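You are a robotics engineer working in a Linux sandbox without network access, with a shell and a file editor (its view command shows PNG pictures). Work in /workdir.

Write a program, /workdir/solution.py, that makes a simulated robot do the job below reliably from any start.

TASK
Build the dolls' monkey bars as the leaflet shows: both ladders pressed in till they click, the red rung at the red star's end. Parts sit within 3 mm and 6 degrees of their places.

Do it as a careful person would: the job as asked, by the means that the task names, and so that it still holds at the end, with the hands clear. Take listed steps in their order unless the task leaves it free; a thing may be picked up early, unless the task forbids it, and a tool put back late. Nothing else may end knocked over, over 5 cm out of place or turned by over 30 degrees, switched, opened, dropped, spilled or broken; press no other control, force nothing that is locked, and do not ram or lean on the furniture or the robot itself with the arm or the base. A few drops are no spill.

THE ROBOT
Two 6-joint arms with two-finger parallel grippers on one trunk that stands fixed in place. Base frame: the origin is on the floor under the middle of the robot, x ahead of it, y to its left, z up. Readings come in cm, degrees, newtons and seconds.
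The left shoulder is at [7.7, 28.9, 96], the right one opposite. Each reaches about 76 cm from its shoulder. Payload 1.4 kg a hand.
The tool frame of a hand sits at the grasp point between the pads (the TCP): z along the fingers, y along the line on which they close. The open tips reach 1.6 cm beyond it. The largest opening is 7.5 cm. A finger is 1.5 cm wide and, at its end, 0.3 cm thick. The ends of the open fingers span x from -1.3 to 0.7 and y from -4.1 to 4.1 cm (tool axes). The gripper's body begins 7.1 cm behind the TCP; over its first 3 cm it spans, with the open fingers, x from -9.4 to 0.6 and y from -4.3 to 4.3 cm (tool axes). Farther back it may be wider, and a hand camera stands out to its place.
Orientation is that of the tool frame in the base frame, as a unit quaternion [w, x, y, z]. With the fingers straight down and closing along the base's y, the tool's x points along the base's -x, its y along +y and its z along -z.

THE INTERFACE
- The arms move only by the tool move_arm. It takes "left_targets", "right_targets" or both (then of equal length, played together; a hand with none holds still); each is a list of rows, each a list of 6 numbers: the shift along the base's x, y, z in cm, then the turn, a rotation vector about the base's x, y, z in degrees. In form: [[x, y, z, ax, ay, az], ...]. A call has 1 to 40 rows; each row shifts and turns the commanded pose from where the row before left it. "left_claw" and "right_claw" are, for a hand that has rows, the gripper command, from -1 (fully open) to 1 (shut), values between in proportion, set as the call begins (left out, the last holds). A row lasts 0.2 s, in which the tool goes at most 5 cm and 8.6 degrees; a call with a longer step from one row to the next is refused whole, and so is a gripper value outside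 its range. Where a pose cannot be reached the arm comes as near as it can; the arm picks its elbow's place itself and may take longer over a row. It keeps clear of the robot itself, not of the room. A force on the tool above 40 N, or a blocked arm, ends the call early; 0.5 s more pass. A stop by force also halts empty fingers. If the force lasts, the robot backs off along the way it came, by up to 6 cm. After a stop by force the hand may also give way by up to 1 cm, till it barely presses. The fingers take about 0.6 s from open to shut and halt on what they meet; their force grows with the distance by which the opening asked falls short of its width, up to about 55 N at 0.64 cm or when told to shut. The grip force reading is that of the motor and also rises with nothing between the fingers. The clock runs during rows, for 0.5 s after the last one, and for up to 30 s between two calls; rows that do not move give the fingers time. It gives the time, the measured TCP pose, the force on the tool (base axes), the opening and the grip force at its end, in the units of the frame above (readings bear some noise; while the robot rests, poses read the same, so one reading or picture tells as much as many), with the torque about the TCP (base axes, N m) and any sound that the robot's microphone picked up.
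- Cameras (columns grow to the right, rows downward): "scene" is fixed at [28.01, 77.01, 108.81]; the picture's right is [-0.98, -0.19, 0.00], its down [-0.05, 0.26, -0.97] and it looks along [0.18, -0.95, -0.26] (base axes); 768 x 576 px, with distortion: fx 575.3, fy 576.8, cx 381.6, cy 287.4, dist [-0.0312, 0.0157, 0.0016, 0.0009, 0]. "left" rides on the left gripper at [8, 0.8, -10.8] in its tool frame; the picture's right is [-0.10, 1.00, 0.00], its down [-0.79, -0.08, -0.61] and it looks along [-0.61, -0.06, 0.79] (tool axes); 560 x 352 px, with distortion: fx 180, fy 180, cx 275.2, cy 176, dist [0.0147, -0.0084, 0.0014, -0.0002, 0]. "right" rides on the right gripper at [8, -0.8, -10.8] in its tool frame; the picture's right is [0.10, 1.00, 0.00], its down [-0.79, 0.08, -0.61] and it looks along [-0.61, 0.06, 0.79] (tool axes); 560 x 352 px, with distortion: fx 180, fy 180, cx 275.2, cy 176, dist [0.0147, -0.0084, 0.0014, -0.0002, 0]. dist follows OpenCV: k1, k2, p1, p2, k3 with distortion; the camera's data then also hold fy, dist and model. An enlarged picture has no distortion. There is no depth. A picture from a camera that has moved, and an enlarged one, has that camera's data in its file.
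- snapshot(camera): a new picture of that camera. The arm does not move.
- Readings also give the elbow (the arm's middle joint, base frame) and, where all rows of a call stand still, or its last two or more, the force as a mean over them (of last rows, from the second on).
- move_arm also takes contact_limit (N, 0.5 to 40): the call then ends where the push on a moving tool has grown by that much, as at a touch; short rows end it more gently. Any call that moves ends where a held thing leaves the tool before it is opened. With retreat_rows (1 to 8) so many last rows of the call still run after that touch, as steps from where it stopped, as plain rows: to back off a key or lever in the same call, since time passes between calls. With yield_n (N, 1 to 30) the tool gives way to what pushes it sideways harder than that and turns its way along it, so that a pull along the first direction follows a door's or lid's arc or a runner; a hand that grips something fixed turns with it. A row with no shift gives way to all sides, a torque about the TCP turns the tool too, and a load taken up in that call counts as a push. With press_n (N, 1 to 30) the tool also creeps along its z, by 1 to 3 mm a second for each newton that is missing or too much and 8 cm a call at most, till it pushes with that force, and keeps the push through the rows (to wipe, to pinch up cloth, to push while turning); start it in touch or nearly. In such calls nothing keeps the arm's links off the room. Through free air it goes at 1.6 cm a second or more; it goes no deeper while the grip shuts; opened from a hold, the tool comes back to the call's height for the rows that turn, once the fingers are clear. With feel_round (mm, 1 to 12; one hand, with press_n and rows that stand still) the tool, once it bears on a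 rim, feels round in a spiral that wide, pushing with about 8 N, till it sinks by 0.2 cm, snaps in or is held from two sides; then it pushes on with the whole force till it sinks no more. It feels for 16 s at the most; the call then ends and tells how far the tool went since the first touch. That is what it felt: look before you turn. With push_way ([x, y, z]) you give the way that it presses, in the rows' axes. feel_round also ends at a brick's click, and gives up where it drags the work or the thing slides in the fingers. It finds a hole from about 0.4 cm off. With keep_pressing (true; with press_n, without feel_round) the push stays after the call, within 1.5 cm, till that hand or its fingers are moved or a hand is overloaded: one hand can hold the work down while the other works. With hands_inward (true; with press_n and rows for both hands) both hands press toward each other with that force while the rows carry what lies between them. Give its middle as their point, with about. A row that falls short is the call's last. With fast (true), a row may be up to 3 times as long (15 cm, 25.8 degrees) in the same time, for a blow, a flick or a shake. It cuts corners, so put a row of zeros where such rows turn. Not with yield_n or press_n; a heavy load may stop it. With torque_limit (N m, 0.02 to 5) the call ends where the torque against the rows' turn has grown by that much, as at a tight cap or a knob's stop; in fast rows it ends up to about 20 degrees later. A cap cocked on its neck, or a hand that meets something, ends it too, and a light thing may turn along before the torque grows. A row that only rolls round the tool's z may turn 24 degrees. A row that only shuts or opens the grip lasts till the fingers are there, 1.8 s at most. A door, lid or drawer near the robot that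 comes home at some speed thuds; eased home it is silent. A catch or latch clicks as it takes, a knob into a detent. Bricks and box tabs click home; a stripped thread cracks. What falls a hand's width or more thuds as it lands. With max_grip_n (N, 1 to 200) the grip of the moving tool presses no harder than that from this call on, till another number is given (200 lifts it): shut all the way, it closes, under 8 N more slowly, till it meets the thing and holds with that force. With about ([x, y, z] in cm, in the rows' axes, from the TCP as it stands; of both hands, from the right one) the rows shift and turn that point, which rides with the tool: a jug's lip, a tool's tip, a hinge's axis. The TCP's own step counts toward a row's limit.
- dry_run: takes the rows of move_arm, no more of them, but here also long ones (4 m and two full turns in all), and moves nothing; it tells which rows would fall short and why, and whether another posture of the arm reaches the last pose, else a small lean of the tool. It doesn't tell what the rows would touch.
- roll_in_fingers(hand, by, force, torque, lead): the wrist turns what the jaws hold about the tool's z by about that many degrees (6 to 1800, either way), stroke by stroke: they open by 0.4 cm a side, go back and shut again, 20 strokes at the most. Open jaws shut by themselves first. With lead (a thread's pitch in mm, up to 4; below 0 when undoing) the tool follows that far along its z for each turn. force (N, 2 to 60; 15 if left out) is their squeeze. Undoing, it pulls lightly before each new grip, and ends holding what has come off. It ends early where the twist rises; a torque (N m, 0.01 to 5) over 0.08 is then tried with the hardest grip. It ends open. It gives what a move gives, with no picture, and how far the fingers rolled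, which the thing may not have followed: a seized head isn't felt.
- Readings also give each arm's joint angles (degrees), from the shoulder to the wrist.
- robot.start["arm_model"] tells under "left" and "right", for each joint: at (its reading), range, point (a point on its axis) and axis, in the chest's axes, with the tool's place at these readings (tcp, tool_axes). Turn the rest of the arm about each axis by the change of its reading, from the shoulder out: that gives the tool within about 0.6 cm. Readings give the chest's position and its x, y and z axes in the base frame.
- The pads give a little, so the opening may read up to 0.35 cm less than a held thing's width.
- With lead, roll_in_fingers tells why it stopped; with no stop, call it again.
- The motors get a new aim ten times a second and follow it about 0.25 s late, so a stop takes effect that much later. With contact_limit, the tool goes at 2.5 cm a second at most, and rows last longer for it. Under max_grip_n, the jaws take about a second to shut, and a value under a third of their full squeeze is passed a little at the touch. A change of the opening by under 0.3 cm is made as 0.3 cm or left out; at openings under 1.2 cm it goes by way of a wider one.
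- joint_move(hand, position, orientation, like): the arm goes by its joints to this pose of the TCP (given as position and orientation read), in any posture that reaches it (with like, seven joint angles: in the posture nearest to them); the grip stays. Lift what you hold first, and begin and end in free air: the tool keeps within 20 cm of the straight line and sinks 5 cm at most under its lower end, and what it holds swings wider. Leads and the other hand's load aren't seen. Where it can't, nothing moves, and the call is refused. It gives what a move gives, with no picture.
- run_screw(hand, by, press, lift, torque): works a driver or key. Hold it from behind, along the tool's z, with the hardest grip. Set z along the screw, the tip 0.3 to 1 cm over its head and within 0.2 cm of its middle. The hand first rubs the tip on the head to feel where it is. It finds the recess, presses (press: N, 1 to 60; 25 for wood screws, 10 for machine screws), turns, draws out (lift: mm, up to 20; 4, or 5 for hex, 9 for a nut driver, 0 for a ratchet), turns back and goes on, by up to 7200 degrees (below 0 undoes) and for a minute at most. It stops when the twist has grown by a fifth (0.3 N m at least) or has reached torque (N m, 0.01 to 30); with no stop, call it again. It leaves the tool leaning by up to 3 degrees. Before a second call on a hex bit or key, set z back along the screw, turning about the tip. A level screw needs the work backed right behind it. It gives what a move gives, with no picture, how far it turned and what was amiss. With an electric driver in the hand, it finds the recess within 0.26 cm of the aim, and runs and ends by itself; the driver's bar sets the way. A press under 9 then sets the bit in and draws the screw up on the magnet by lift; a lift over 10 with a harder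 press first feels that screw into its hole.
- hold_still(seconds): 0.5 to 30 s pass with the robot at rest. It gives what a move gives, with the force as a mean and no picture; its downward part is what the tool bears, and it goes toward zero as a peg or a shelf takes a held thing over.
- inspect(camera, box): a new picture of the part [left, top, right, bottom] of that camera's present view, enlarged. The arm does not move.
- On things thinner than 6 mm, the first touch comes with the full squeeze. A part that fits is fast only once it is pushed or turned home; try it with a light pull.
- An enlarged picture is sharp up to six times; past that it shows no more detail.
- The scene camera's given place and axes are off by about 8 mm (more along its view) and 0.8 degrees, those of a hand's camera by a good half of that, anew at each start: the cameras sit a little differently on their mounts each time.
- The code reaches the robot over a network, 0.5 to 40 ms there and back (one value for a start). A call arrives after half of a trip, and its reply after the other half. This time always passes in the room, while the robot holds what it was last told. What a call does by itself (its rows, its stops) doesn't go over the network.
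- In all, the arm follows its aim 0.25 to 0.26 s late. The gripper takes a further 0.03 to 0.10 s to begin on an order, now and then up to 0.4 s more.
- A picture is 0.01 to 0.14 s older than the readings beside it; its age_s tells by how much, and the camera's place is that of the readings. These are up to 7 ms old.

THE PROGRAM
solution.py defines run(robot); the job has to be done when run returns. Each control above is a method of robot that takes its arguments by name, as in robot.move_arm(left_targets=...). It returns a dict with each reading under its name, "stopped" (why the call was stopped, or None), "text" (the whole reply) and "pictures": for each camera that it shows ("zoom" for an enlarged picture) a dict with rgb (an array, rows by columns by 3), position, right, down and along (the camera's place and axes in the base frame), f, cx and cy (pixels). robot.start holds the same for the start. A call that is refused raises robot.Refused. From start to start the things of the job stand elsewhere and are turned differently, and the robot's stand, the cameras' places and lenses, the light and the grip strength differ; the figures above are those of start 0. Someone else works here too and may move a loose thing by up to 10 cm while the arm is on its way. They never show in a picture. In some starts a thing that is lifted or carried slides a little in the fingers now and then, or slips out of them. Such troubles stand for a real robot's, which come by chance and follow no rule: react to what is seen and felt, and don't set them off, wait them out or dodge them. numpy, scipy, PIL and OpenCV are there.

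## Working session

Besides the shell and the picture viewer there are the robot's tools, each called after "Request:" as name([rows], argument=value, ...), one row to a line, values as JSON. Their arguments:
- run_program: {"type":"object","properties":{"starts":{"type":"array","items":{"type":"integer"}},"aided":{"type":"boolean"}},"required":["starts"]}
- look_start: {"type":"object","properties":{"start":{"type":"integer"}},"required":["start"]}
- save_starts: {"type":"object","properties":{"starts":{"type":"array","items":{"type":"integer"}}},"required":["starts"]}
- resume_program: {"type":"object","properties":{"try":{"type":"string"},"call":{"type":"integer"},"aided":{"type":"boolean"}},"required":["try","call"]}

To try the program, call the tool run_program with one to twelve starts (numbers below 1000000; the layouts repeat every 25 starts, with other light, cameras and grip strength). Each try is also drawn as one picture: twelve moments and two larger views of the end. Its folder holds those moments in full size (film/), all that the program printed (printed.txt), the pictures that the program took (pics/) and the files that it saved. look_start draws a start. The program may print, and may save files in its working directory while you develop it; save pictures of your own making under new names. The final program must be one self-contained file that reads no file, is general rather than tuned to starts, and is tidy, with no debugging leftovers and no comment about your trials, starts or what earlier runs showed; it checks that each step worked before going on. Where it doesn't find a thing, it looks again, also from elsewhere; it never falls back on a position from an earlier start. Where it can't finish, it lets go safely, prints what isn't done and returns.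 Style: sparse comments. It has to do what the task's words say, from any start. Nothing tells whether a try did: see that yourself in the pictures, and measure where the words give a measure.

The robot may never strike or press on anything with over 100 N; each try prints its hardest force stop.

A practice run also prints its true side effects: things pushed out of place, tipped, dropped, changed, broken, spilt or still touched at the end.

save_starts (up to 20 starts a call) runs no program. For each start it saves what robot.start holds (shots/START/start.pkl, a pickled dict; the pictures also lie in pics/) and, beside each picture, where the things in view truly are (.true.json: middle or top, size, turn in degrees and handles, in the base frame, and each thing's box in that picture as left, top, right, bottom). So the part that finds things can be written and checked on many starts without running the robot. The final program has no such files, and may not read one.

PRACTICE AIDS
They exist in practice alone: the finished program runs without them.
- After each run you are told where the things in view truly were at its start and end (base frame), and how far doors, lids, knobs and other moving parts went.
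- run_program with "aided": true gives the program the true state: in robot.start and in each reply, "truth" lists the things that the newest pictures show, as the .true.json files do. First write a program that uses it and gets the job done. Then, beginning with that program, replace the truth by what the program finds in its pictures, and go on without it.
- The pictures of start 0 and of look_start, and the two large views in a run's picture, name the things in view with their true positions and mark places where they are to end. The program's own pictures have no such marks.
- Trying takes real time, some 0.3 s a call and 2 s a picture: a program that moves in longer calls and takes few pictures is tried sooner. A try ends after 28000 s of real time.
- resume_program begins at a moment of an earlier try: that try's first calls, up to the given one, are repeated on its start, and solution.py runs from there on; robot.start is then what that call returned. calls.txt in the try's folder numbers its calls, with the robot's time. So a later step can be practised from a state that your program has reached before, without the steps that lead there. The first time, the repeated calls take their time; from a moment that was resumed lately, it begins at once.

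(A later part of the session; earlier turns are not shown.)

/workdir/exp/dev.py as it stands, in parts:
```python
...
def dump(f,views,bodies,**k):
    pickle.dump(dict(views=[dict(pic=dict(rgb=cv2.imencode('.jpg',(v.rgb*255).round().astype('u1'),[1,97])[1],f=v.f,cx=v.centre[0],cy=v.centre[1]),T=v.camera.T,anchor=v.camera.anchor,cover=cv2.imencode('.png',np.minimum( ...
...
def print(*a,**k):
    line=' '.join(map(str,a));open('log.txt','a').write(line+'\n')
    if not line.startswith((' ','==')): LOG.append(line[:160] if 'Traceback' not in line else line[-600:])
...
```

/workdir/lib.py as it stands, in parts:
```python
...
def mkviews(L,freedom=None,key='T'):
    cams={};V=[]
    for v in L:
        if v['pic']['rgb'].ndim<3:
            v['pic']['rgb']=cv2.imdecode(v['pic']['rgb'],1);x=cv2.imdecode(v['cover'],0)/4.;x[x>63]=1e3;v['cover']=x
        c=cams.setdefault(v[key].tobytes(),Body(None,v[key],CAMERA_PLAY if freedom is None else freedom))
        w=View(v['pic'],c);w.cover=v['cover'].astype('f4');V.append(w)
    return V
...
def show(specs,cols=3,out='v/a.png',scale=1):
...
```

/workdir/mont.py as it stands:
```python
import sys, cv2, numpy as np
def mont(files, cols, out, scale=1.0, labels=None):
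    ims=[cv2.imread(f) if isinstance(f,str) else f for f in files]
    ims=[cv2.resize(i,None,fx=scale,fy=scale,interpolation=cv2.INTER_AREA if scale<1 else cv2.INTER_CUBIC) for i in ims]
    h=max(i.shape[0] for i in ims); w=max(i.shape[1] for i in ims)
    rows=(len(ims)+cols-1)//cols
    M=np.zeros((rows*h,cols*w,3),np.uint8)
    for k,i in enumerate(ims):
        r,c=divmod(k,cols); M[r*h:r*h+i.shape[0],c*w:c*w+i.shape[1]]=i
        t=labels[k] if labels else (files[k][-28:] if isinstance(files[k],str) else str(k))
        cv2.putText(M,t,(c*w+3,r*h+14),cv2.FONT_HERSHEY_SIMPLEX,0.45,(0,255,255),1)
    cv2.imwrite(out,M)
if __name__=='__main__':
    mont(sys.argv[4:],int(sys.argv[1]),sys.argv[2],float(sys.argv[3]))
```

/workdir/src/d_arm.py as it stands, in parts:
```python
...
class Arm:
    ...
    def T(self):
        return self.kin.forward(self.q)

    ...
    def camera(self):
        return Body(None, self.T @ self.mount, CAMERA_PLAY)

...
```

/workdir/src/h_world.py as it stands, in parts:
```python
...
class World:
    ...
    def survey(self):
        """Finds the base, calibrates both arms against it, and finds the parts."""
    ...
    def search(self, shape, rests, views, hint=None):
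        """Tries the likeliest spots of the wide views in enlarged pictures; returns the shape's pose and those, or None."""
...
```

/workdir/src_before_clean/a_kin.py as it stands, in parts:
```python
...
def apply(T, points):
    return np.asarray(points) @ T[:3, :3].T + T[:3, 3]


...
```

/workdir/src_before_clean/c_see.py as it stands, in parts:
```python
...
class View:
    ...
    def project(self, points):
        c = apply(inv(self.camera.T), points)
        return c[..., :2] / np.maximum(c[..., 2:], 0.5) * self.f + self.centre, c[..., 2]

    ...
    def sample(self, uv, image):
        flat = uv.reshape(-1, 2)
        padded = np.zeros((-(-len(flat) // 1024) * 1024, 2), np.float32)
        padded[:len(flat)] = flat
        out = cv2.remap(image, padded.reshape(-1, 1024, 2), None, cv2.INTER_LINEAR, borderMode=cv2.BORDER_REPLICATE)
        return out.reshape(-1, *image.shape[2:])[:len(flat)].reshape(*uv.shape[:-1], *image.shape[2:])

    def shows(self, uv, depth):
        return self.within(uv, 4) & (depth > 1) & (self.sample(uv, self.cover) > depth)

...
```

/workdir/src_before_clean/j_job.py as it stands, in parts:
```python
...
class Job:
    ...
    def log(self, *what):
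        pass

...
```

```bash
cd /workdir && grep -v "push\|aim\|closed" runs/031_start77/log.txt | cut -c1-170 | head -70
```

```text
  search 1 purple 20 [49.97 24.95 74.65] 175 0
  search 2 white 9 [47.44  5.79 74.84] 71 0
   tried [47.55  5.79 74.84] 0.65 108
   tried [66.57  8.11 74.85] 0.14 49
   tried [66.57  8.11 74.85] 0.14 49
   tried [51.27 20.91 74.87] 0.2 82
   tried [51.91  5.36 74.85] 0.09 49
   tried [51.91  5.36 74.85] 0.09 49
  search 3 white 9 None
  search 4 warm 4 [ 46.26 -18.95  75.74] 29 1 hue 23
  search 5 warm 4 [ 54.82 -34.18  75.73] 29 1 hue 37
  search 6 warm 4 [ 52.68 -30.29  75.76] 29 0 hue 4
  search 7 green 4 [ 48.42 -22.75  75.78] 29 0 hue 81
  search 8 blue 4 [ 50.59 -26.58  75.78] 29 0 hue -141
   tried [44.92 -2.02 74.91] 0.16 48
   tried [66.74  8.2  74.83] 0.54 374
   tried [66.74  8.2  74.83] 0.54 374
   tried [66.74  8.2  74.83] 0.54 374
   tried [51.8   5.44 74.86] 0.1 30
   tried [73.04  1.36 74.9 ] 0.3 202
  search 9 white 9 None
   tried [ 33.95 -58.14  74.97] 0.01 9
   tried [51.45 20.34 74.84] 0.39 60
   tried [ 43.04 -58.19  74.95] 0.01 10
   tried [ 43.04 -58.19  74.95] 0.01 10
  search 10 white 9 None
   tried [66.68  8.25 74.94] 0.53 428
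   tried [66.68  8.25 74.94] 0.53 428
   tried [66.68  8.25 74.94] 0.53 428
   tried [51.42  5.46 74.86] 0.13 43
   tried [73.64 -2.63 74.88] 0.32 186
  search 11 white 9 None
  base [56.32 -0.11 75.2 ] -0.0 [ 0.12  0.75 -0.01  1.31  0.21 -1.24] [ 0.13  0.31  0.11  1.19  0.41 -1.83]
   tried [47.36  5.84 74.89] 0.76 306
   tried [47.29  5.72 74.92] 0.83 415
   tried [66.36  8.18 74.87] 0.17 58
  search 12 white 9 [66.57  8.21 74.89] 90 0
== t152 c140 rail left cost 2.2 [1.7  0.69 1.53] lean 44 w 2.6 spin 0 from [66.57  8.21 74.89] ('stopover', array([38.  ,  0.  , 75.05]), 60)
  1 sight rail s0.12/51 d [0. 0. 0. 0. 0. 0.] cams 0.12/51/0.1 NOT SEEN
ladder: the rail is no longer where it was
   tried [47.48  5.77 74.85] 0.69 76
   tried [66.33  8.24 74.89] 0.52 308
   tried [66.33  8.24 74.89] 0.52 308
   tried [47.33  5.73 74.91] 0.87 330
   tried [47.33  5.73 74.91] 0.87 330
   tried [76.49 15.39 74.9 ] 0.15 81
  search 13 white 9 None
   tried [66.81  8.07 74.82] 0.56 378
   tried [47.73  5.66 74.87] 0.92 130
   tried [47.73  5.66 74.87] 0.92 130
   tried [47.73  5.66 74.87] 0.92 130
   tried [66.84  8.04 74.85] 0.56 381
   tried [66.84  8.04 74.85] 0.56 381
   tried [66.84  8.1  74.86] 0.55 300
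  search 14 white 9 None
   tried [49.56 12.44 74.87] 0.56 105
   tried [45.89 -2.54 74.95] 0.14 33
   tried [45.89 -2.54 74.95] 0.14 33
   tried [ 44.64 -58.07  74.94] 0.02 11
   tried [ 41.54 -58.04  74.94] 0.01 9
   tried [ 41.54 -58.04  74.94] 0.01 9
  search 15 white 9 None
   tried [66.63  8.21 74.96] 0.53 418
   tried [66.63  8.21 74.96] 0.53 418
   tried [66.63  8.21 74.96] 0.53 418
   tried [66.67  8.18 74.92] 0.53 424
   tried [66.67  8.18 74.92] 0.53 424
   tried [66.67  8.18 74.92] 0.53 424
   tried [ 73.03 -14.14  74.89] 0.11 87
  search 16 white 9 None
```

```bash
cd /workdir && python3 -c "
from lib import *
show([('031_start72',k,None) for k in (14,15,17,18,20,21)]+[('031_start77',1,None),('031_start77','search012',[-1,3,4]),('031_start77','search009',[1,2,3])],cols=3)
"
```

```text
(no output)
```

View /workdir/v/a.png

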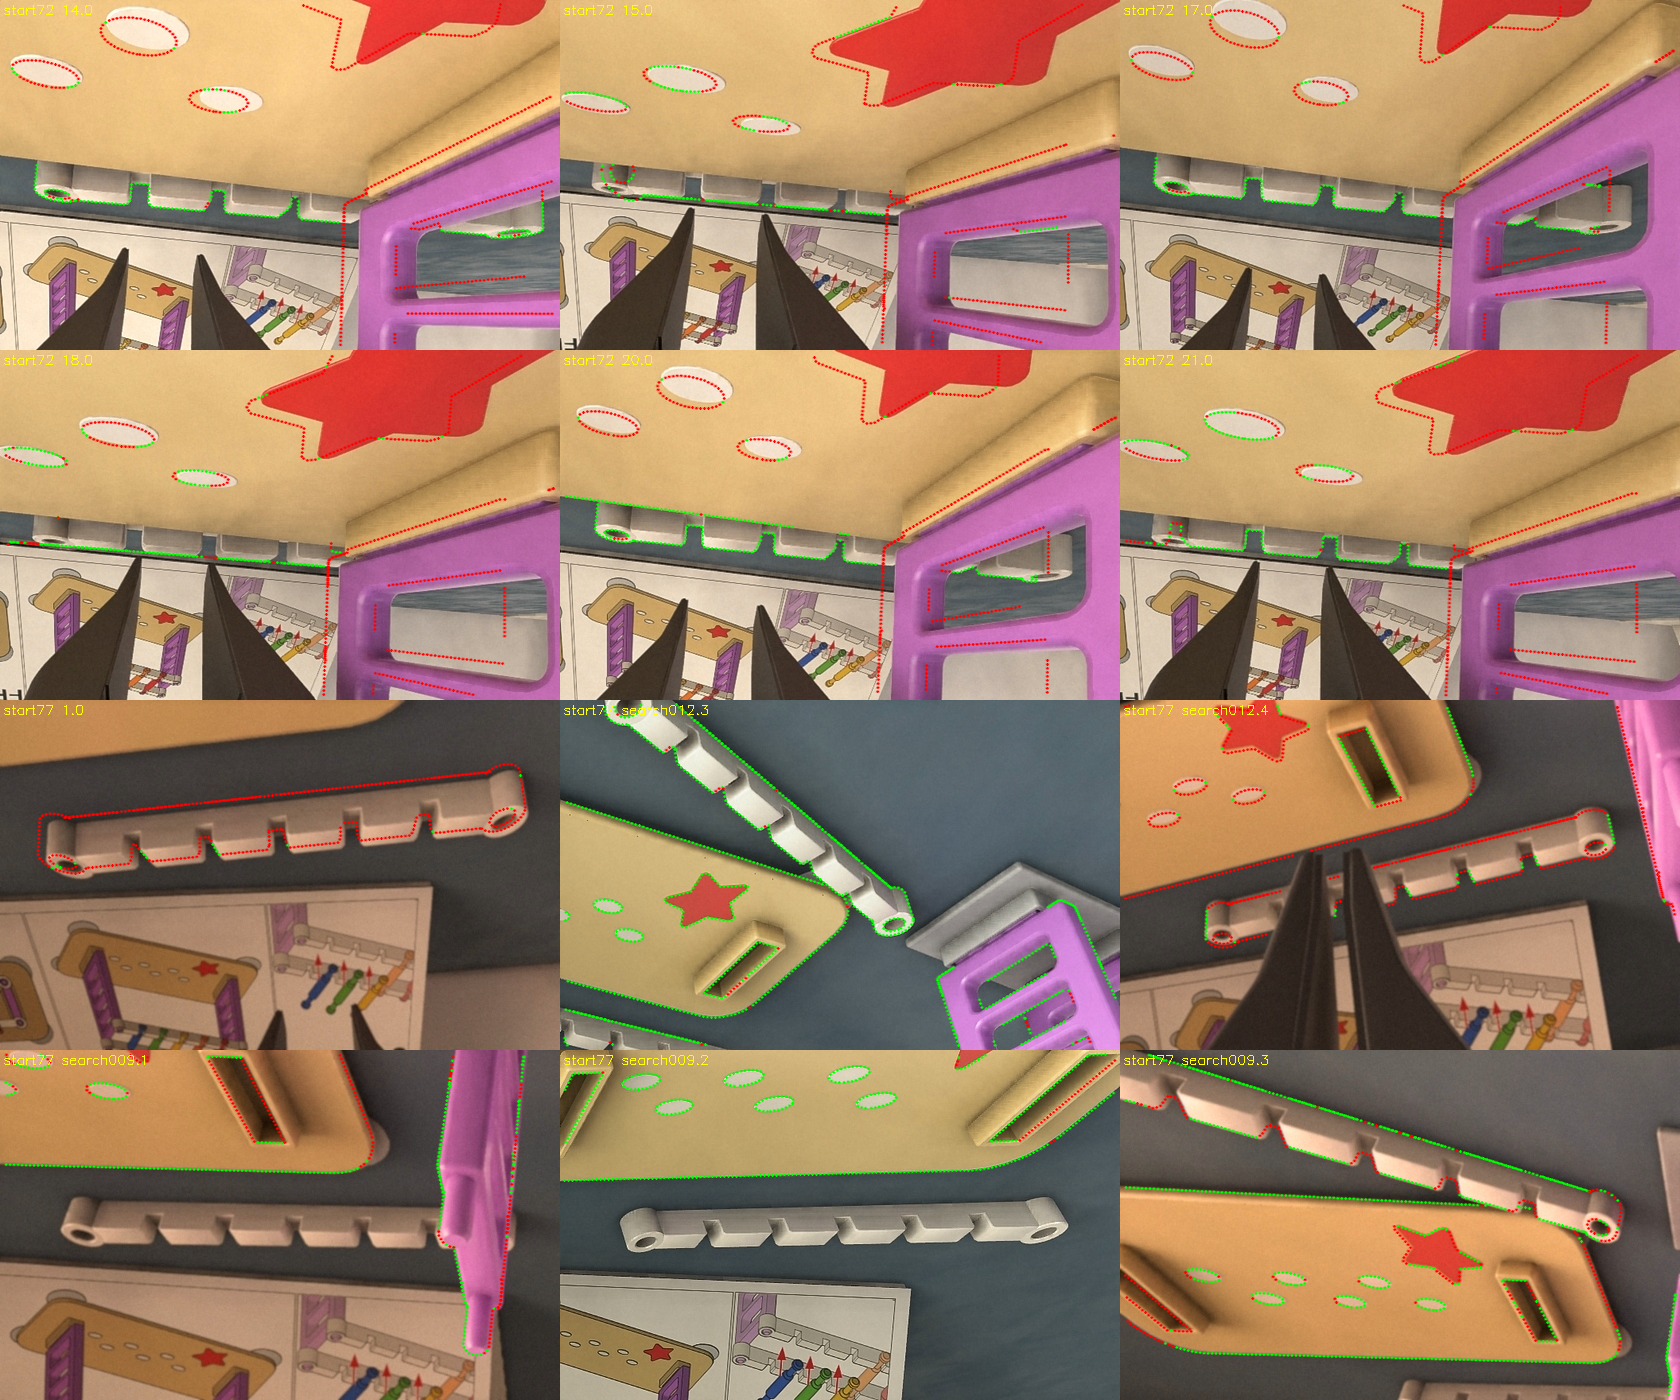

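```bash
cd /workdir && for s in 71 75; do grep -n "left the tool" -B9 -A14 runs/031_start$s/log.txt | grep -v "^[0-9]*.   push\|tried" | cut -c1-165 | head -24; echo; done; grep "no longer" -B4 -A8 runs/031_start80/log.txt | cut -c1-150; grep "hue" runs/031_start80/log.txt | head -5
```

```text
53-  21 aim rail s0.92/1504 d [ 0.01  0.   -0.01 -0.03  0.24 -0.03] off [-0.17 -0.1   2.22 -0.22 -0.1   2.16] cams 0.94/1554/0.2 0.93/1411/0.1 
55-  22 aim rail s0.93/1365 d [-0.01 -0.01  0.01 -0.    0.56 -0.09] off [0.04 0.02 0.04 0.03 0.02 0.06] cams 0.95/1363/0.3 0.92/1242/0.1 
56-  23 check rail s0.93/696 d [-0.02 -0.02 -0.02 -0.01  0.67  0.21] off [-0.   -0.    0.02  0.03 -0.    0.04] cams 0.92/553/0.2 0.94/675/0.1 
57-== t274 c257 rail left cost 0.2 [1.7  0.74 1.48] lean 49 w 2.6 spin 0 from [ 37.8  -19.99  74.81] 
58-  24 sight rail s0.60/255 d [-0.04  0.1   0.07  0.48 -0.12  0.06] cams 0.60/255/0.0 
59-  25 sight rail s0.64/273 d [-0.03  0.01  0.    0.37  0.24 -0.08] cams 0.64/273/0.0 
60-   closed 2.5
61-  26 pick rail s0.94/372 d [-0.    0.05 -0.05  0.06 -0.01  0.07] cams 0.94/372/0.0 
62:   !! 269 ['heard: thud', 'stopped in row 7 (left hand): the held thing left the tool; the commanded pose is now the measured one']
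63:rail: stopped in row 7 (left hand): the held thing left the tool; the commanded pose is now the measured one
64-  search 9 white 9 [ 39.68 -18.86  74.77] 22 1
65-== t305 c274 rail left cost 0.2 [1.7  0.74 1.48] lean 49 w 2.6 spin 0 from [ 39.68 -18.86  74.77] 
66-  27 sight rail s0.81/340 d [ 0.   -0.08  0.12  0.77  0.27 -0.21] cams 0.81/340/0.0 
67-  28 sight rail s0.54/228 d [0. 0. 0. 0. 0. 0.] cams 0.54/228/0.0 NOT SEEN
68-rail: the rail is no longer where it was
69-  search 10 white 9 [ 39.69 -18.89  74.82] 22 1
70-== t327 c288 rail left cost 0.2 [1.7  0.74 1.48] lean 49 w 2.6 spin 0 from [ 39.69 -18.89  74.82] 
71-  29 sight rail s0.90/379 d [-0.01 -0.04  0.08  0.44  0.09 -0.26] cams 0.90/379/0.0 
72-  30 sight rail s0.63/268 d [ 0.01  0.03 -0.01  0.3   0.21 -0.03] cams 0.63/268/0.0 
73-   closed 2.5
74-  31 pick rail s0.91/374 d [ 0.03 -0.08 -0.02  0.18 -0.56  0.1 ] cams 0.91/374/0.0 
75-  32 aim rail s0.89/1079 d [-0.02 -0.04  0.02 -0.13  0.53  0.07] off [ 0.08  0.2   4.08 -0.01  0.2   4.28] cams 0.93/1946/0.0 0.88/2003/0.1 
76-  33 aim rail s0.90/1297 d [0.   0.01 0.   0.08 0.3  0.01] off [-0.02  0.24  3.05 -0.13  0.24  2.98] cams 0.95/1995/0.1 0.88/1911/0.1 
77-  34 aim rail s0.89/1330 d [ 0.01  0.   -0.   -0.01 -0.45 -0.02] off [-0.12  0.03  2.32 -0.15  0.03  2.26] cams 0.94/2000/0.1 0.89/1985/0.1 

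49-  19 aim rail s0.91/1337 d [ 0.01  0.   -0.02 -0.07  0.21 -0.06] off [-0.2   0.02  2.61 -0.16  0.02  2.55] cams 0.93/1519/0.2 0.91/1907/0.1 
50-  20 aim rail s0.92/1341 d [ 0.   -0.   -0.   -0.04 -0.49  0.  ] off [ 0.   -0.12  2.27 -0.14 -0.12  2.24] cams 0.93/1481/0.2 0.92/1875/0.1 
51-  21 aim rail s0.94/1247 d [ 0.    0.01 -0.01  0.13  0.62  0.06] off [-0.07 -0.01  0.13 -0.07 -0.01  0.15] cams 0.95/1336/0.1 0.93/1716/0.1 
52-  22 check rail s0.94/606 d [ 0.01  0.02 -0.15 -0.32 -0.38 -0.22] off [-0.07 -0.    0.01 -0.01 -0.    0.  ] cams 0.93/560/0.2 0.94/733/0.1 
53-== t264 c246 rail left cost 0.8 [5.1  0.59 1.61] lean 36 w 2.6 spin 0 from [ 30.05 -11.41  74.91] 
54-  23 sight rail s0.97/402 d [ 0.04 -0.15 -0.03 -0.38  0.22  0.  ] cams 0.97/402/0.0 
55-  24 sight rail s0.95/397 d [ 0.02  0.01 -0.02 -0.02  0.09 -0.12] cams 0.95/397/0.0 
56-  25 sight rail s0.89/368 d [-0.02  0.02 -0.03  0.13  0.2  -0.09] cams 0.89/368/0.0 
57-   closed 2.49
58:   !! 258 ['stopped in row 1 (left hand): the held thing left the tool; the commanded pose is now the measured one']
59:rail: stopped in row 1 (left hand): the held thing left the tool; the commanded pose is now the measured one
60-  search 9 white 9 [ 29.96 -11.12  74.94] 55 1
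61-== t289 c263 rail left cost 1.0 [5.1  0.59 1.61] lean 36 w 2.6 spin 0 from [ 29.96 -11.12  74.94] 
62-  26 sight rail s0.82/335 d [ 0.01 -0.08 -0.1  -0.48  0.11 -0.22] cams 0.82/335/0.0 
63-  27 sight rail s0.91/375 d [ 0.03  0.   -0.02  0.16  0.34 -0.04] cams 0.91/375/0.1 
64-   closed 2.49
65-  28 pick rail s0.97/376 d [-0.05 -0.03 -0.03  0.23 -0.1  -0.  ] cams 0.97/376/0.0 
66-  29 aim rail s0.95/1335 d [ 0.01 -0.01  0.   -0.07  0.95 -0.01] off [-0.03 -0.03  4.38  0.07 -0.03  4.46] cams 0.93/1863/0.0 0.96/2130/0.1 
67-  30 aim rail s0.93/1590 d [-0.01  0.01  0.01  0.05 -0.46  0.06] off [-0.17 -0.19  2.83 -0.12 -0.19  2.83] cams 0.93/1683/0.1 0.96/1988/0.1 
68-  31 aim rail s0.94/1607 d [-0.   -0.    0.    0.    0.04  0.03] off [-0.17  0.06  2.38 -0.14  0.05  2.29] cams 0.93/1585/0.1 0.96/1972/0.1 
69-  32 aim rail s0.97/1517 d [ 0.01  0.   -0.   -0.04 -0.52  0.04] off [-0.01  0.05  0.07 -0.01  0.05  0.04] cams 0.94/1453/0.0 0.98/1693/0.1 
70-  33 check rail s0.99/753 d [ 0.05 -0.03 -0.06  0.08  0.94 -0.08] off [ 0.03  0.03  0.01  0.04  0.03 -0.  ] cams 0.96/1045/0.1 0.99/863/0.1 
71-== t340 c325 red rung right cost 1.7 [ 0.78 -0.    0.84] lean 51 w 1.2 spin 0 from [ 54.96 -35.1   75.74] 
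72-  34 sight red rung s0.96/169 d [-0.15 -0.26  0.25 -0.31  0.68 -0.  ] cams 0.96/169/0.1 

  48 aim orange rung s0.93/117 d [-0.03 -0.01  0.04  0.1  -0.14  0.24] off [ 0.12  0.06 -0.02  0.12  0.01  0.01] cams 0.99/558/0.2 0.93/638/0.1 
  49 check orange rung s0.95/166 d [-0.07  0.01  0.04  0.39  0.12  0.49] off [0.06 0.05 0.03 0.06 0.07 0.04] cams 0.96/888/0.1 0.93/752/0.2 
== t391 c389 yellow rung right cost 0.1 [-0.67 -0.    0.95] lean 42 w 1.2 spin 0 from [ 48.48 -28.28  75.81] 
  50 sight yellow rung s0.95/172 d [-0.07 -0.33  0.19  0.12  0.62  0.53] cams 0.95/172/0.1 NOT SEEN
yellow rung: the yellow rung is no longer where it was
  search 9 warm 4 [ 48.43 -28.37  75.7 ] 21 0 hue 43
  search 10 green 4 [ 43.79 -16.05  75.74] 21 0 hue 91
  search 11 blue 4 [ 45.38 -20.14  75.69] 21 0 hue -142
== t402 c402 yellow rung right cost 0.1 [-0.67 -0.    0.95] lean 42 w 1.2 spin 0 from [ 48.43 -28.37  75.7 ] 
  51 sight yellow rung s0.97/158 d [-0.04 -0.23  0.13  0.07  0.82  0.44] cams 0.97/158/0.2 
  52 sight yellow rung s0.91/136 d [-0.05 -0.04  0.04 -0.   -0.46  0.03] cams 0.91/136/0.0 
  53 sight yellow rung s0.92/130 d [ 0.01  0.04 -0.04  0.14 -0.29  0.07] cams 0.92/130/0.0 
   closed 1.12
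  search 4 warm 4 [ 46.97 -24.14  75.69] 21 0 hue 2
  search 5 warm 4 [ 48.48 -28.28  75.81] 21 0 hue 40
  search 6 warm 4 [ 42.23 -11.94  75.79] 21 0 hue 27
  search 7 green 4 [ 43.86 -16.05  75.72] 21 0 hue 87
  search 8 blue 4 [ 45.41 -20.22  75.55] 21 0 hue -143
```

```bash
cd /workdir && cat > t_cast.py <<'E'
from lib import *
import re
P=np.array([(x,y,0) for x in (-4.6,-3,2.2,3.4,4.6) for y in np.linspace(-8,2.5,8)])
D=np.array([(-0.8*(-1)**k,2.2*k-7.01,0) for k in range(6)])
seen={}
for run in sorted(glob.glob('runs/02[3-9]_start*')+glob.glob('runs/03*_start*')):
    n=int(re.search(r'start(\d+)',run)[1])
    try: d=pickle.load(open(run+'/survey.pkl','rb'))
    except Exception: continue
    V=mkviews(d['views']);base=d['bodies'][0][1];out={}
    for v in V:
        uv,z=v.project(apply(base,P));ok=v.shows(uv,z)
        if ok.sum()<25: continue
        c=v.sample(uv,v.rgb)[ok];out.setdefault(0,[]).append((v.camera.T[1,3],np.median(c,0)))
    seen[n]=out.get(0,[])
pickle.dump(seen,open('cast.pkl','wb'))
for n in (77,80,72,56):
    print(n);[print('  ',round(y),c,np.log(c[[0,2]]/c[1])) for y,c in seen[n]]
E
python3 t_cast.py
```

```text
77
   24 [0.77 0.55 0.33] [ 0.33 -0.5 ]
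   24 [0.81 0.58 0.36] [ 0.34 -0.48]
   26 [0.76 0.54 0.32] [ 0.35 -0.51]
   -24 [0.76 0.66 0.43] [ 0.14 -0.42]
   -27 [0.79 0.68 0.45] [ 0.15 -0.41]
   27 [0.79 0.57 0.35] [ 0.33 -0.5 ]
   20 [0.84 0.6  0.36] [ 0.34 -0.52]
   11 [0.79 0.56 0.33] [ 0.33 -0.53]
   1 [0.82 0.59 0.35] [ 0.33 -0.52]
   8 [0.8  0.57 0.35] [ 0.34 -0.5 ]
   -28 [0.74 0.64 0.42] [ 0.15 -0.42]
   -21 [0.79 0.68 0.45] [ 0.15 -0.42]
   -12 [0.7  0.61 0.39] [ 0.15 -0.44]
   -3 [0.71 0.61 0.4 ] [ 0.15 -0.44]
   -9 [0.73 0.63 0.41] [ 0.15 -0.43]
80
   24 [0.93 0.83 0.59] [ 0.11 -0.33]
   23 [0.91 0.79 0.55] [ 0.14 -0.37]
   26 [0.95 0.83 0.58] [ 0.13 -0.36]
   -25 [1.   0.96 0.68] [ 0.03 -0.36]
   -27 [0.99 0.88 0.59] [ 0.13 -0.4 ]
   26 [0.95 0.82 0.57] [ 0.15 -0.37]
   19 [0.99 0.87 0.6 ] [ 0.13 -0.37]
   10 [0.9  0.79 0.55] [ 0.13 -0.37]
   1 [0.97 0.86 0.6 ] [ 0.12 -0.36]
   7 [0.96 0.83 0.57] [ 0.15 -0.38]
   -28 [1.   0.93 0.64] [ 0.08 -0.36]
   -22 [1.   1.   0.76] [-0.   -0.27]
   -12 [1.   0.93 0.64] [ 0.07 -0.38]
   -3 [0.99 0.93 0.64] [ 0.06 -0.38]
   -9 [1.   0.96 0.67] [ 0.04 -0.36]
72
   24 [0.97 0.85 0.59] [ 0.13 -0.37]
   24 [0.94 0.83 0.58] [ 0.13 -0.36]
   27 [0.99 0.88 0.61] [ 0.12 -0.38]
   -22 [0.95 0.81 0.56] [ 0.16 -0.37]
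   -25 [0.91 0.76 0.52] [ 0.19 -0.38]
   23 [0.99 0.88 0.61] [ 0.12 -0.37]
   17 [0.9  0.78 0.54] [ 0.14 -0.37]
   7 [0.93 0.8  0.55] [ 0.14 -0.37]
   -2 [0.87 0.77 0.52] [ 0.13 -0.38]
   4 [0.91 0.8  0.55] [ 0.13 -0.37]
   -31 [0.92 0.77 0.52] [ 0.18 -0.39]
   -24 [0.97 0.82 0.55] [ 0.17 -0.39]
   -15 [0.9  0.76 0.51] [ 0.17 -0.39]
   -5 [0.9  0.76 0.51] [ 0.17 -0.4 ]
   -11 [0.9  0.76 0.52] [ 0.17 -0.38]
56
   23 [0.76 0.63 0.41] [ 0.2  -0.42]
   23 [0.75 0.61 0.41] [ 0.21 -0.4 ]
   26 [0.73 0.59 0.39] [ 0.21 -0.41]
   -24 [0.77 0.63 0.42] [ 0.2  -0.41]
   -27 [0.82 0.67 0.45] [ 0.2  -0.41]
   27 [0.71 0.58 0.38] [ 0.21 -0.41]
   20 [0.75 0.61 0.4 ] [ 0.21 -0.42]
   11 [0.76 0.61 0.41] [ 0.21 -0.42]
   2 [0.78 0.64 0.42] [ 0.21 -0.42]
   8 [0.75 0.61 0.41] [ 0.2  -0.41]
   -27 [0.75 0.61 0.41] [ 0.2 -0.4]
   -20 [0.82 0.68 0.45] [ 0.2  -0.42]
   -11 [0.83 0.68 0.45] [ 0.2  -0.41]
   -3 [0.91 0.74 0.49] [ 0.2  -0.41]
   -9 [0.8  0.66 0.43] [ 0.2  -0.42]
```

```bash
cd /workdir && python3 - <<'E'
import pickle,numpy as np,colorsys
np.set_printoptions(precision=2,suppress=True,linewidth=170)
S=pickle.load(open('cast.pkl','rb'));R=[]
for n,L in S.items():
    for side in (1,-1):
        c=np.array([c for y,c in L if y*side>14])
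        if len(c): 
            m=c[np.argmin(c.max(1))];R.append((n,side,*np.log(m[[0,2]]/m[1]),*np.median(c,0),colorsys.rgb_to_hsv(*m)[0]*360,colorsys.rgb_to_hsv(*m)[1]))
R=np.array(R);print(len(R));print('median',np.median(R,0));print('std',R.std(0))
for k in (2,3,5,7,8): o=np.argsort(R[:,k]);print(k,R[o[:5],k],R[o[:5],0],R[o[-5:],k],R[o[-5:],0])
E
python3 -c "
from lib import *
show([('031_start71',k,None) for k in (24,25,27,28,30)]+[('031_start80',50,None)],cols=3)
"
```

```text
116
median [51.5   0.    0.15 -0.36  0.81  0.69  0.49 39.16  0.4 ]
std [23.52  1.    0.04  0.06  0.11  0.11  0.09  3.89  0.06]
2 [0.02 0.02 0.03 0.04 0.06] [37. 37. 24. 42. 28.] [0.22 0.22 0.23 0.23 0.35] [33.  8. 53. 53. 77.]
3 [-0.51 -0.45 -0.45 -0.45 -0.45] [77. 54. 32. 18. 33.] [-0.24 -0.23 -0.22 -0.19 -0.13] [28. 42. 28. 24. 14.]
5 [0.48 0.5  0.52 0.52 0.52] [57. 18. 57. 21. 21.] [0.88 0.89 0.9  0.94 0.98] [54. 23. 37. 80. 37.]
7 [23.67 29.46 33.58 33.94 34.22] [14. 77. 50.  8. 30.] [46.07 50.14 50.26 54.34 55.27] [28. 24. 42. 37. 37.]
8 [0.2  0.23 0.23 0.25 0.26] [24. 37. 42. 28. 37.] [0.48 0.48 0.48 0.49 0.57] [54. 53. 53. 33. 77.]
```

View /workdir/v/a.png

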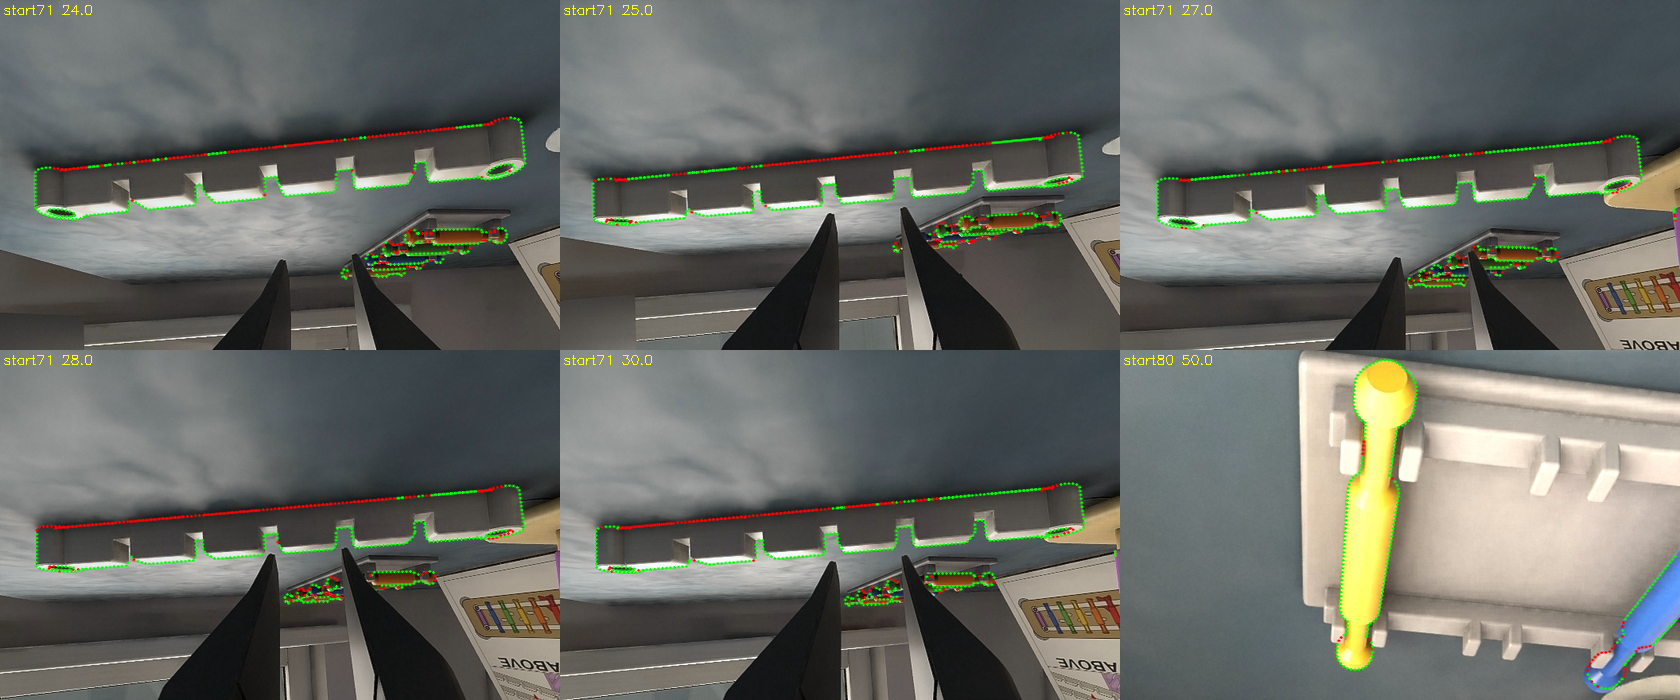

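```bash
cd /workdir && ls runs/031_start77/pics | head -5; python3 - <<'E'
from lib import *
import re,os
S=pickle.load(open('cast.pkl','rb'));R=[];ims=[]
for n,L in S.items():
    fs=glob.glob(f'runs/*_start{n}/pics/000_left.png')+glob.glob(f'shots/{n}/pics/000_left.png')+glob.glob(f'shots/{n}/pics/*left.png')
    if not fs: continue
    for side,h in ((1,'left'),(-1,'right')):
        c=np.array([c for y,c in L if y*side>14 and c.max()<.97])
        if not len(c): continue
        m=np.median(np.log(c[:,[0,2]]/c[:,1:2]),0)
        im=cv2.imread(fs[0].replace('left.png',h+'.png'))[...,::-1]/255
        if n in(14,77): ims.append((im[...,::-1]*255).astype('u1'))
        g=np.median(np.log((im[...,[0,2]]+.01)/(im[...,1:2]+.01)).reshape(-1,2),0)
        R.append((n,side,*m,*g))
R=np.array(R);print(len(R),R[:,2:].std(0),(R[:,2:4]-R[:,4:6]).std(0),np.median(R,0));print(R[np.isin(R[:,0],(14,77,24,28))])
mont(ims,2,'v/a.png')
E
```

```text
000_left.json
000_left.png
000_right.json
000_right.png
000_scene.json
113 [0.04 0.05 0.05 0.05] [0.05 0.05] [51.    1.    0.15 -0.36 -0.01  0.  ]
[[24.    1.    0.14 -0.4  -0.06 -0.02]
 [24.   -1.    0.19 -0.43  0.05 -0.08]
 [14.    1.    0.15 -0.36 -0.02  0.01]
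 [14.   -1.    0.15 -0.37  0.03 -0.05]
 [28.    1.    0.05 -0.25 -0.17  0.14]
 [28.   -1.    0.07 -0.22 -0.06  0.09]
 [77.    1.    0.34 -0.5   0.09 -0.09]
 [77.   -1.    0.15 -0.42  0.03 -0.08]]
```

View /workdir/v/a.png

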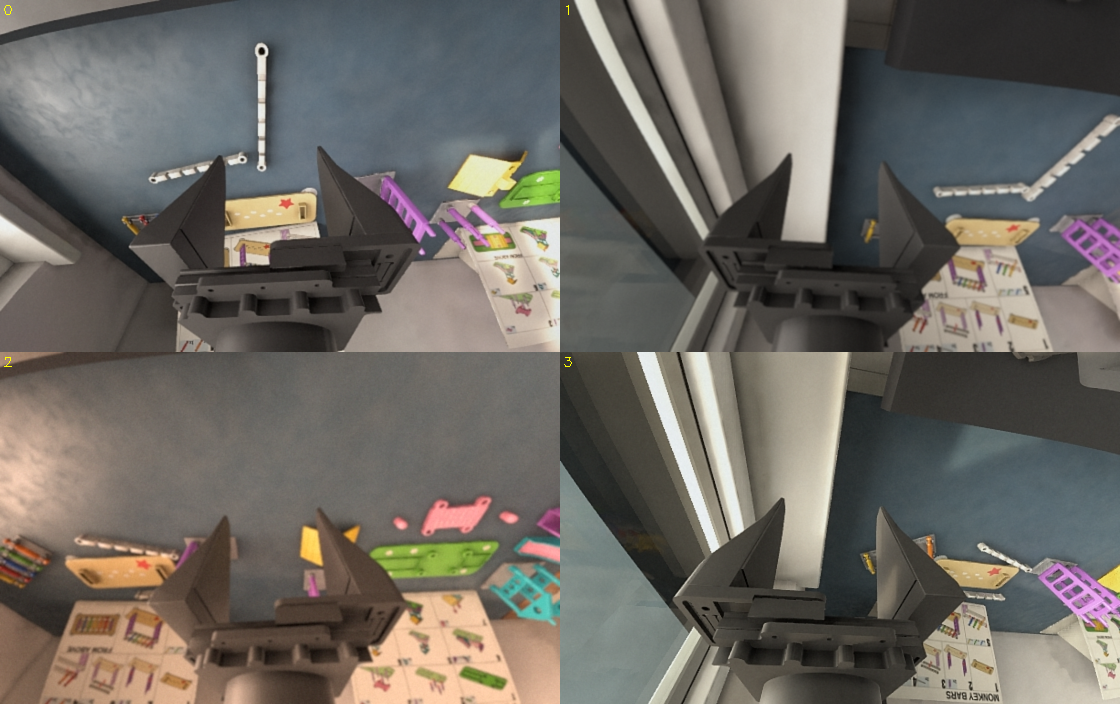

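```bash
cd /workdir && python3 - <<'E'
from lib import *
S=pickle.load(open('cast.pkl','rb'));R=[]
for n,L in S.items():
    fs=glob.glob(f'runs/*_start{n}/pics/000_left.png')
    if not fs: continue
    for side,h in ((1,'left'),(-1,'right')):
        c=np.array([c for y,c in L if y*side>14 and c.max()<.97])
        if len(c)<2: continue
        m=np.median(np.log(c[:,[0,2]]/c[:,1:2]),0)
        im=cv2.imread(fs[0].replace('left.png',h+'.png'))[...,::-1]/255
        p=im[275:330,220:330].reshape(-1,3).mean(0)
        R.append((n,side,*m,*np.log(p[[0,2]]/p[1]),p[1],np.median(c[:,1])))
R=np.array(R);print(len(R),R[:,2:].std(0),np.median(R,0))
for side in (1,-1):
    r=R[R[:,1]==side];print(side,np.median(r,0),(r[:,2:4]-r[:,4:6]).std(0).round(3).tolist(),np.corrcoef(r[:,6],r[:,7])[0,1])
d=R[:,2:4]-R[:,4:6];d-=np.median(d,0);o=np.argsort(-np.abs(d).max(1));print(np.c_[R,d][o[:8]]);print(R[R[:,0]==77])
E
```

```text
107 [0.04 0.05 0.04 0.05 0.06 0.09] [51.   -1.    0.15 -0.36  0.04 -0.05  0.25  0.68]
1 [52.    1.    0.15 -0.36  0.04 -0.05  0.27  0.68] [0.016, 0.019] 0.015420118983470808
-1 [50.5  -1.    0.15 -0.36  0.04 -0.05  0.2   0.68] [0.031, 0.041] 0.2698658264430956
[[37.   -1.    0.02 -0.26  0.1  -0.16  0.19  0.9  -0.2   0.22]
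 [63.   -1.    0.13 -0.33  0.1  -0.16  0.23  0.66 -0.09  0.14]
 [66.   -1.    0.13 -0.32  0.04 -0.09  0.2   0.74 -0.03  0.08]
 [18.   -1.    0.15 -0.43  0.02 -0.05  0.24  0.5   0.02 -0.06]
 [10.    1.    0.11 -0.33  0.04 -0.04  0.34  0.85 -0.05  0.03]
 [17.    1.    0.17 -0.4   0.05 -0.04  0.27  0.59  0.   -0.05]
 [61.   -1.    0.16 -0.37  0.06 -0.1   0.17  0.73 -0.02  0.04]
 [51.    1.    0.17 -0.41  0.01 -0.05  0.18  0.62  0.04 -0.04]]
[[77.    1.    0.34 -0.5   0.23 -0.19  0.25  0.57]
 [77.   -1.    0.15 -0.42  0.05 -0.12  0.2   0.67]]
```

```bash
cd /workdir && python3 - <<'E'
from lib import *
S=pickle.load(open('cast.pkl','rb'));D=[]
for n,L in S.items():
    fs=glob.glob(f'runs/*_start{n}/pics/000_left.png')
    if not fs: continue
    for side,h in ((1,'left'),(-1,'right')):
        c=np.array([c for y,c in L if y*side>14 and c.max()<.97])
        if len(c)<2: continue
        m=np.median(np.log(c[:,[0,2]]/c[:,1:2]),0)
        D.append((n,side,m,cv2.imread(fs[0].replace('left.png',h+'.png'))[...,::-1]/255))
def dark(p,lo,hi):
    p=p.reshape(-1,3);s=p.sum(1);a,b=np.percentile(s,[lo,hi]);return p[(s>=a)&(s<=b)].mean(0)
for name,f in dict(mean=lambda im:dark(im[275:330,220:330],0,100),dark=lambda im:dark(im[275:330,220:330],10,50),low=lambda im:dark(im[328:350,235:315],0,100),wide=lambda im:dark(im[275:350,225:325],5,60)).items():
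    R=np.array([(n,s,*m,*np.log(f(im)[[0,2]]/f(im)[1])) for n,s,m,im in D]);d=R[:,2:4]-R[:,4:6];d-=np.median(d,0)
    print(name,np.median(R[:,4:6],0).round(3).tolist(),d.std(0).round(3).tolist());o=np.argsort(-np.abs(d).max(1));print(np.c_[R,d][o[:3]])
mont([(im[...,::-1]*255).astype('u1') for n,s,m,im in D if (n,s) in((37,-1),(63,-1))],2,'v/a.png')
print([(round(y),c) for y,c in S[37]])
E
```

```text
mean [0.041, -0.054] [0.025, 0.033]
[[37.   -1.    0.02 -0.26  0.1  -0.16 -0.2   0.22]
 [63.   -1.    0.13 -0.33  0.1  -0.16 -0.09  0.14]
 [66.   -1.    0.13 -0.32  0.04 -0.09 -0.03  0.08]]
dark [0.04, -0.049] [0.026, 0.034]
[[37.   -1.    0.02 -0.26  0.1  -0.18 -0.2   0.23]
 [63.   -1.    0.13 -0.33  0.08 -0.14 -0.07  0.13]
 [66.   -1.    0.13 -0.32  0.04 -0.09 -0.03  0.09]]
low [0.037, -0.048] [0.025, 0.033]
[[37.   -1.    0.02 -0.26  0.09 -0.16 -0.19  0.22]
 [63.   -1.    0.13 -0.33  0.08 -0.14 -0.07  0.13]
 [66.   -1.    0.13 -0.32  0.03 -0.09 -0.02  0.09]]
wide [0.04, -0.05] [0.025, 0.033]
[[37.   -1.    0.02 -0.26  0.1  -0.17 -0.19  0.22]
 [63.   -1.    0.13 -0.33  0.08 -0.14 -0.06  0.12]
 [66.   -1.    0.13 -0.32  0.04 -0.09 -0.03  0.09]]
[(23, array([1.  , 0.98, 0.77], dtype=float32)), (26, array([1.  , 1.  , 0.78], dtype=float32)), (-25, array([0.93, 0.92, 0.72], dtype=float32)), (-27, array([0.89, 0.87, 0.66], dtype=float32)), (26, array([0.97, 0.95, 0.74], dtype=float32)), (18, array([1.  , 0.98, 0.76], dtype=float32)), (9, array([0.99, 0.98, 0.76], dtype=float32)), (1, array([0.99, 0.97, 0.76], dtype=float32)), (7, array([1.  , 1.  , 0.85], dtype=float32)), (-27, array([0.95, 0.93, 0.72], dtype=float32)), (-21, array([0.89, 0.88, 0.67], dtype=float32)), (-12, array([0.95, 0.94, 0.73], dtype=float32)), (-3, array([0.88, 0.86, 0.67], dtype=float32)), (-9, array([0.87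, 0.85, 0.67], dtype=float32))]
```

View /workdir/v/a.png

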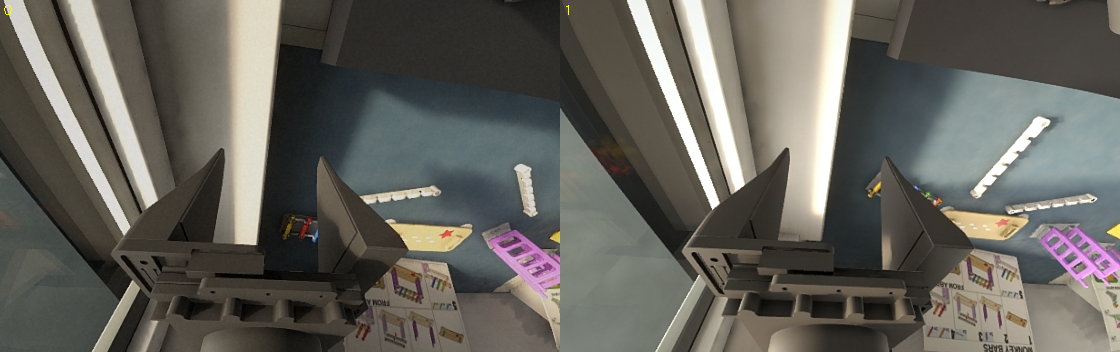

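```bash
cd /workdir && python3 - <<'E'
from lib import *
S=pickle.load(open('cast.pkl','rb'));R=[]
for n,L in S.items():
    f=sorted(glob.glob(f'runs/*_start{n}/survey.pkl'))[-1]
    V=mkviews(pickle.load(open(f,'rb'))['views'])
    for side in (1,-1):
        c=np.array([c for y,c in L if y*side>14 and c.max()<.97])
        if len(c)<2: continue
        m=np.median(np.log(c[:,[0,2]]/c[:,1:2]),0)
        W=[v for v in V if v.camera.T[1,3]*side>14][:3]
        P=[v.rgb[275:330,220:330].reshape(-1,3).mean(0) for v in W]
        R.append((n,side,*m,*np.concatenate([np.log(p[[0,2]]/p[1]) for p in P])))
R=np.array([r for r in R if len(r)==10])
for k in (4,6,8):
    d=R[:,2:4]-R[:,k:k+2];d-=np.median(d,0);print(np.median(R[:,k:k+2],0).round(3).tolist(),d.std(0).round(3).tolist());o=np.argsort(-np.abs(d).max(1));print(np.c_[R[:,:4],R[:,k:k+2],d][o[:3]])
E
```

```text
[0.039, -0.041] [0.022, 0.029]
[[37.   -1.    0.02 -0.26  0.06 -0.11 -0.16  0.17]
 [63.   -1.    0.13 -0.33  0.07 -0.11 -0.05  0.11]
 [66.   -1.    0.13 -0.32  0.04 -0.08 -0.02  0.09]]
[0.038, -0.04] [0.023, 0.029]
[[37.   -1.    0.02 -0.26  0.06 -0.11 -0.16  0.18]
 [63.   -1.    0.13 -0.33  0.06 -0.11 -0.05  0.1 ]
 [66.   -1.    0.13 -0.32  0.04 -0.08 -0.03  0.09]]
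[0.041, -0.041] [0.023, 0.029]
[[37.   -1.    0.02 -0.26  0.06 -0.11 -0.15  0.17]
 [63.   -1.    0.13 -0.33  0.06 -0.1  -0.04  0.1 ]
 [66.   -1.    0.13 -0.32  0.04 -0.09 -0.02  0.09]]
```

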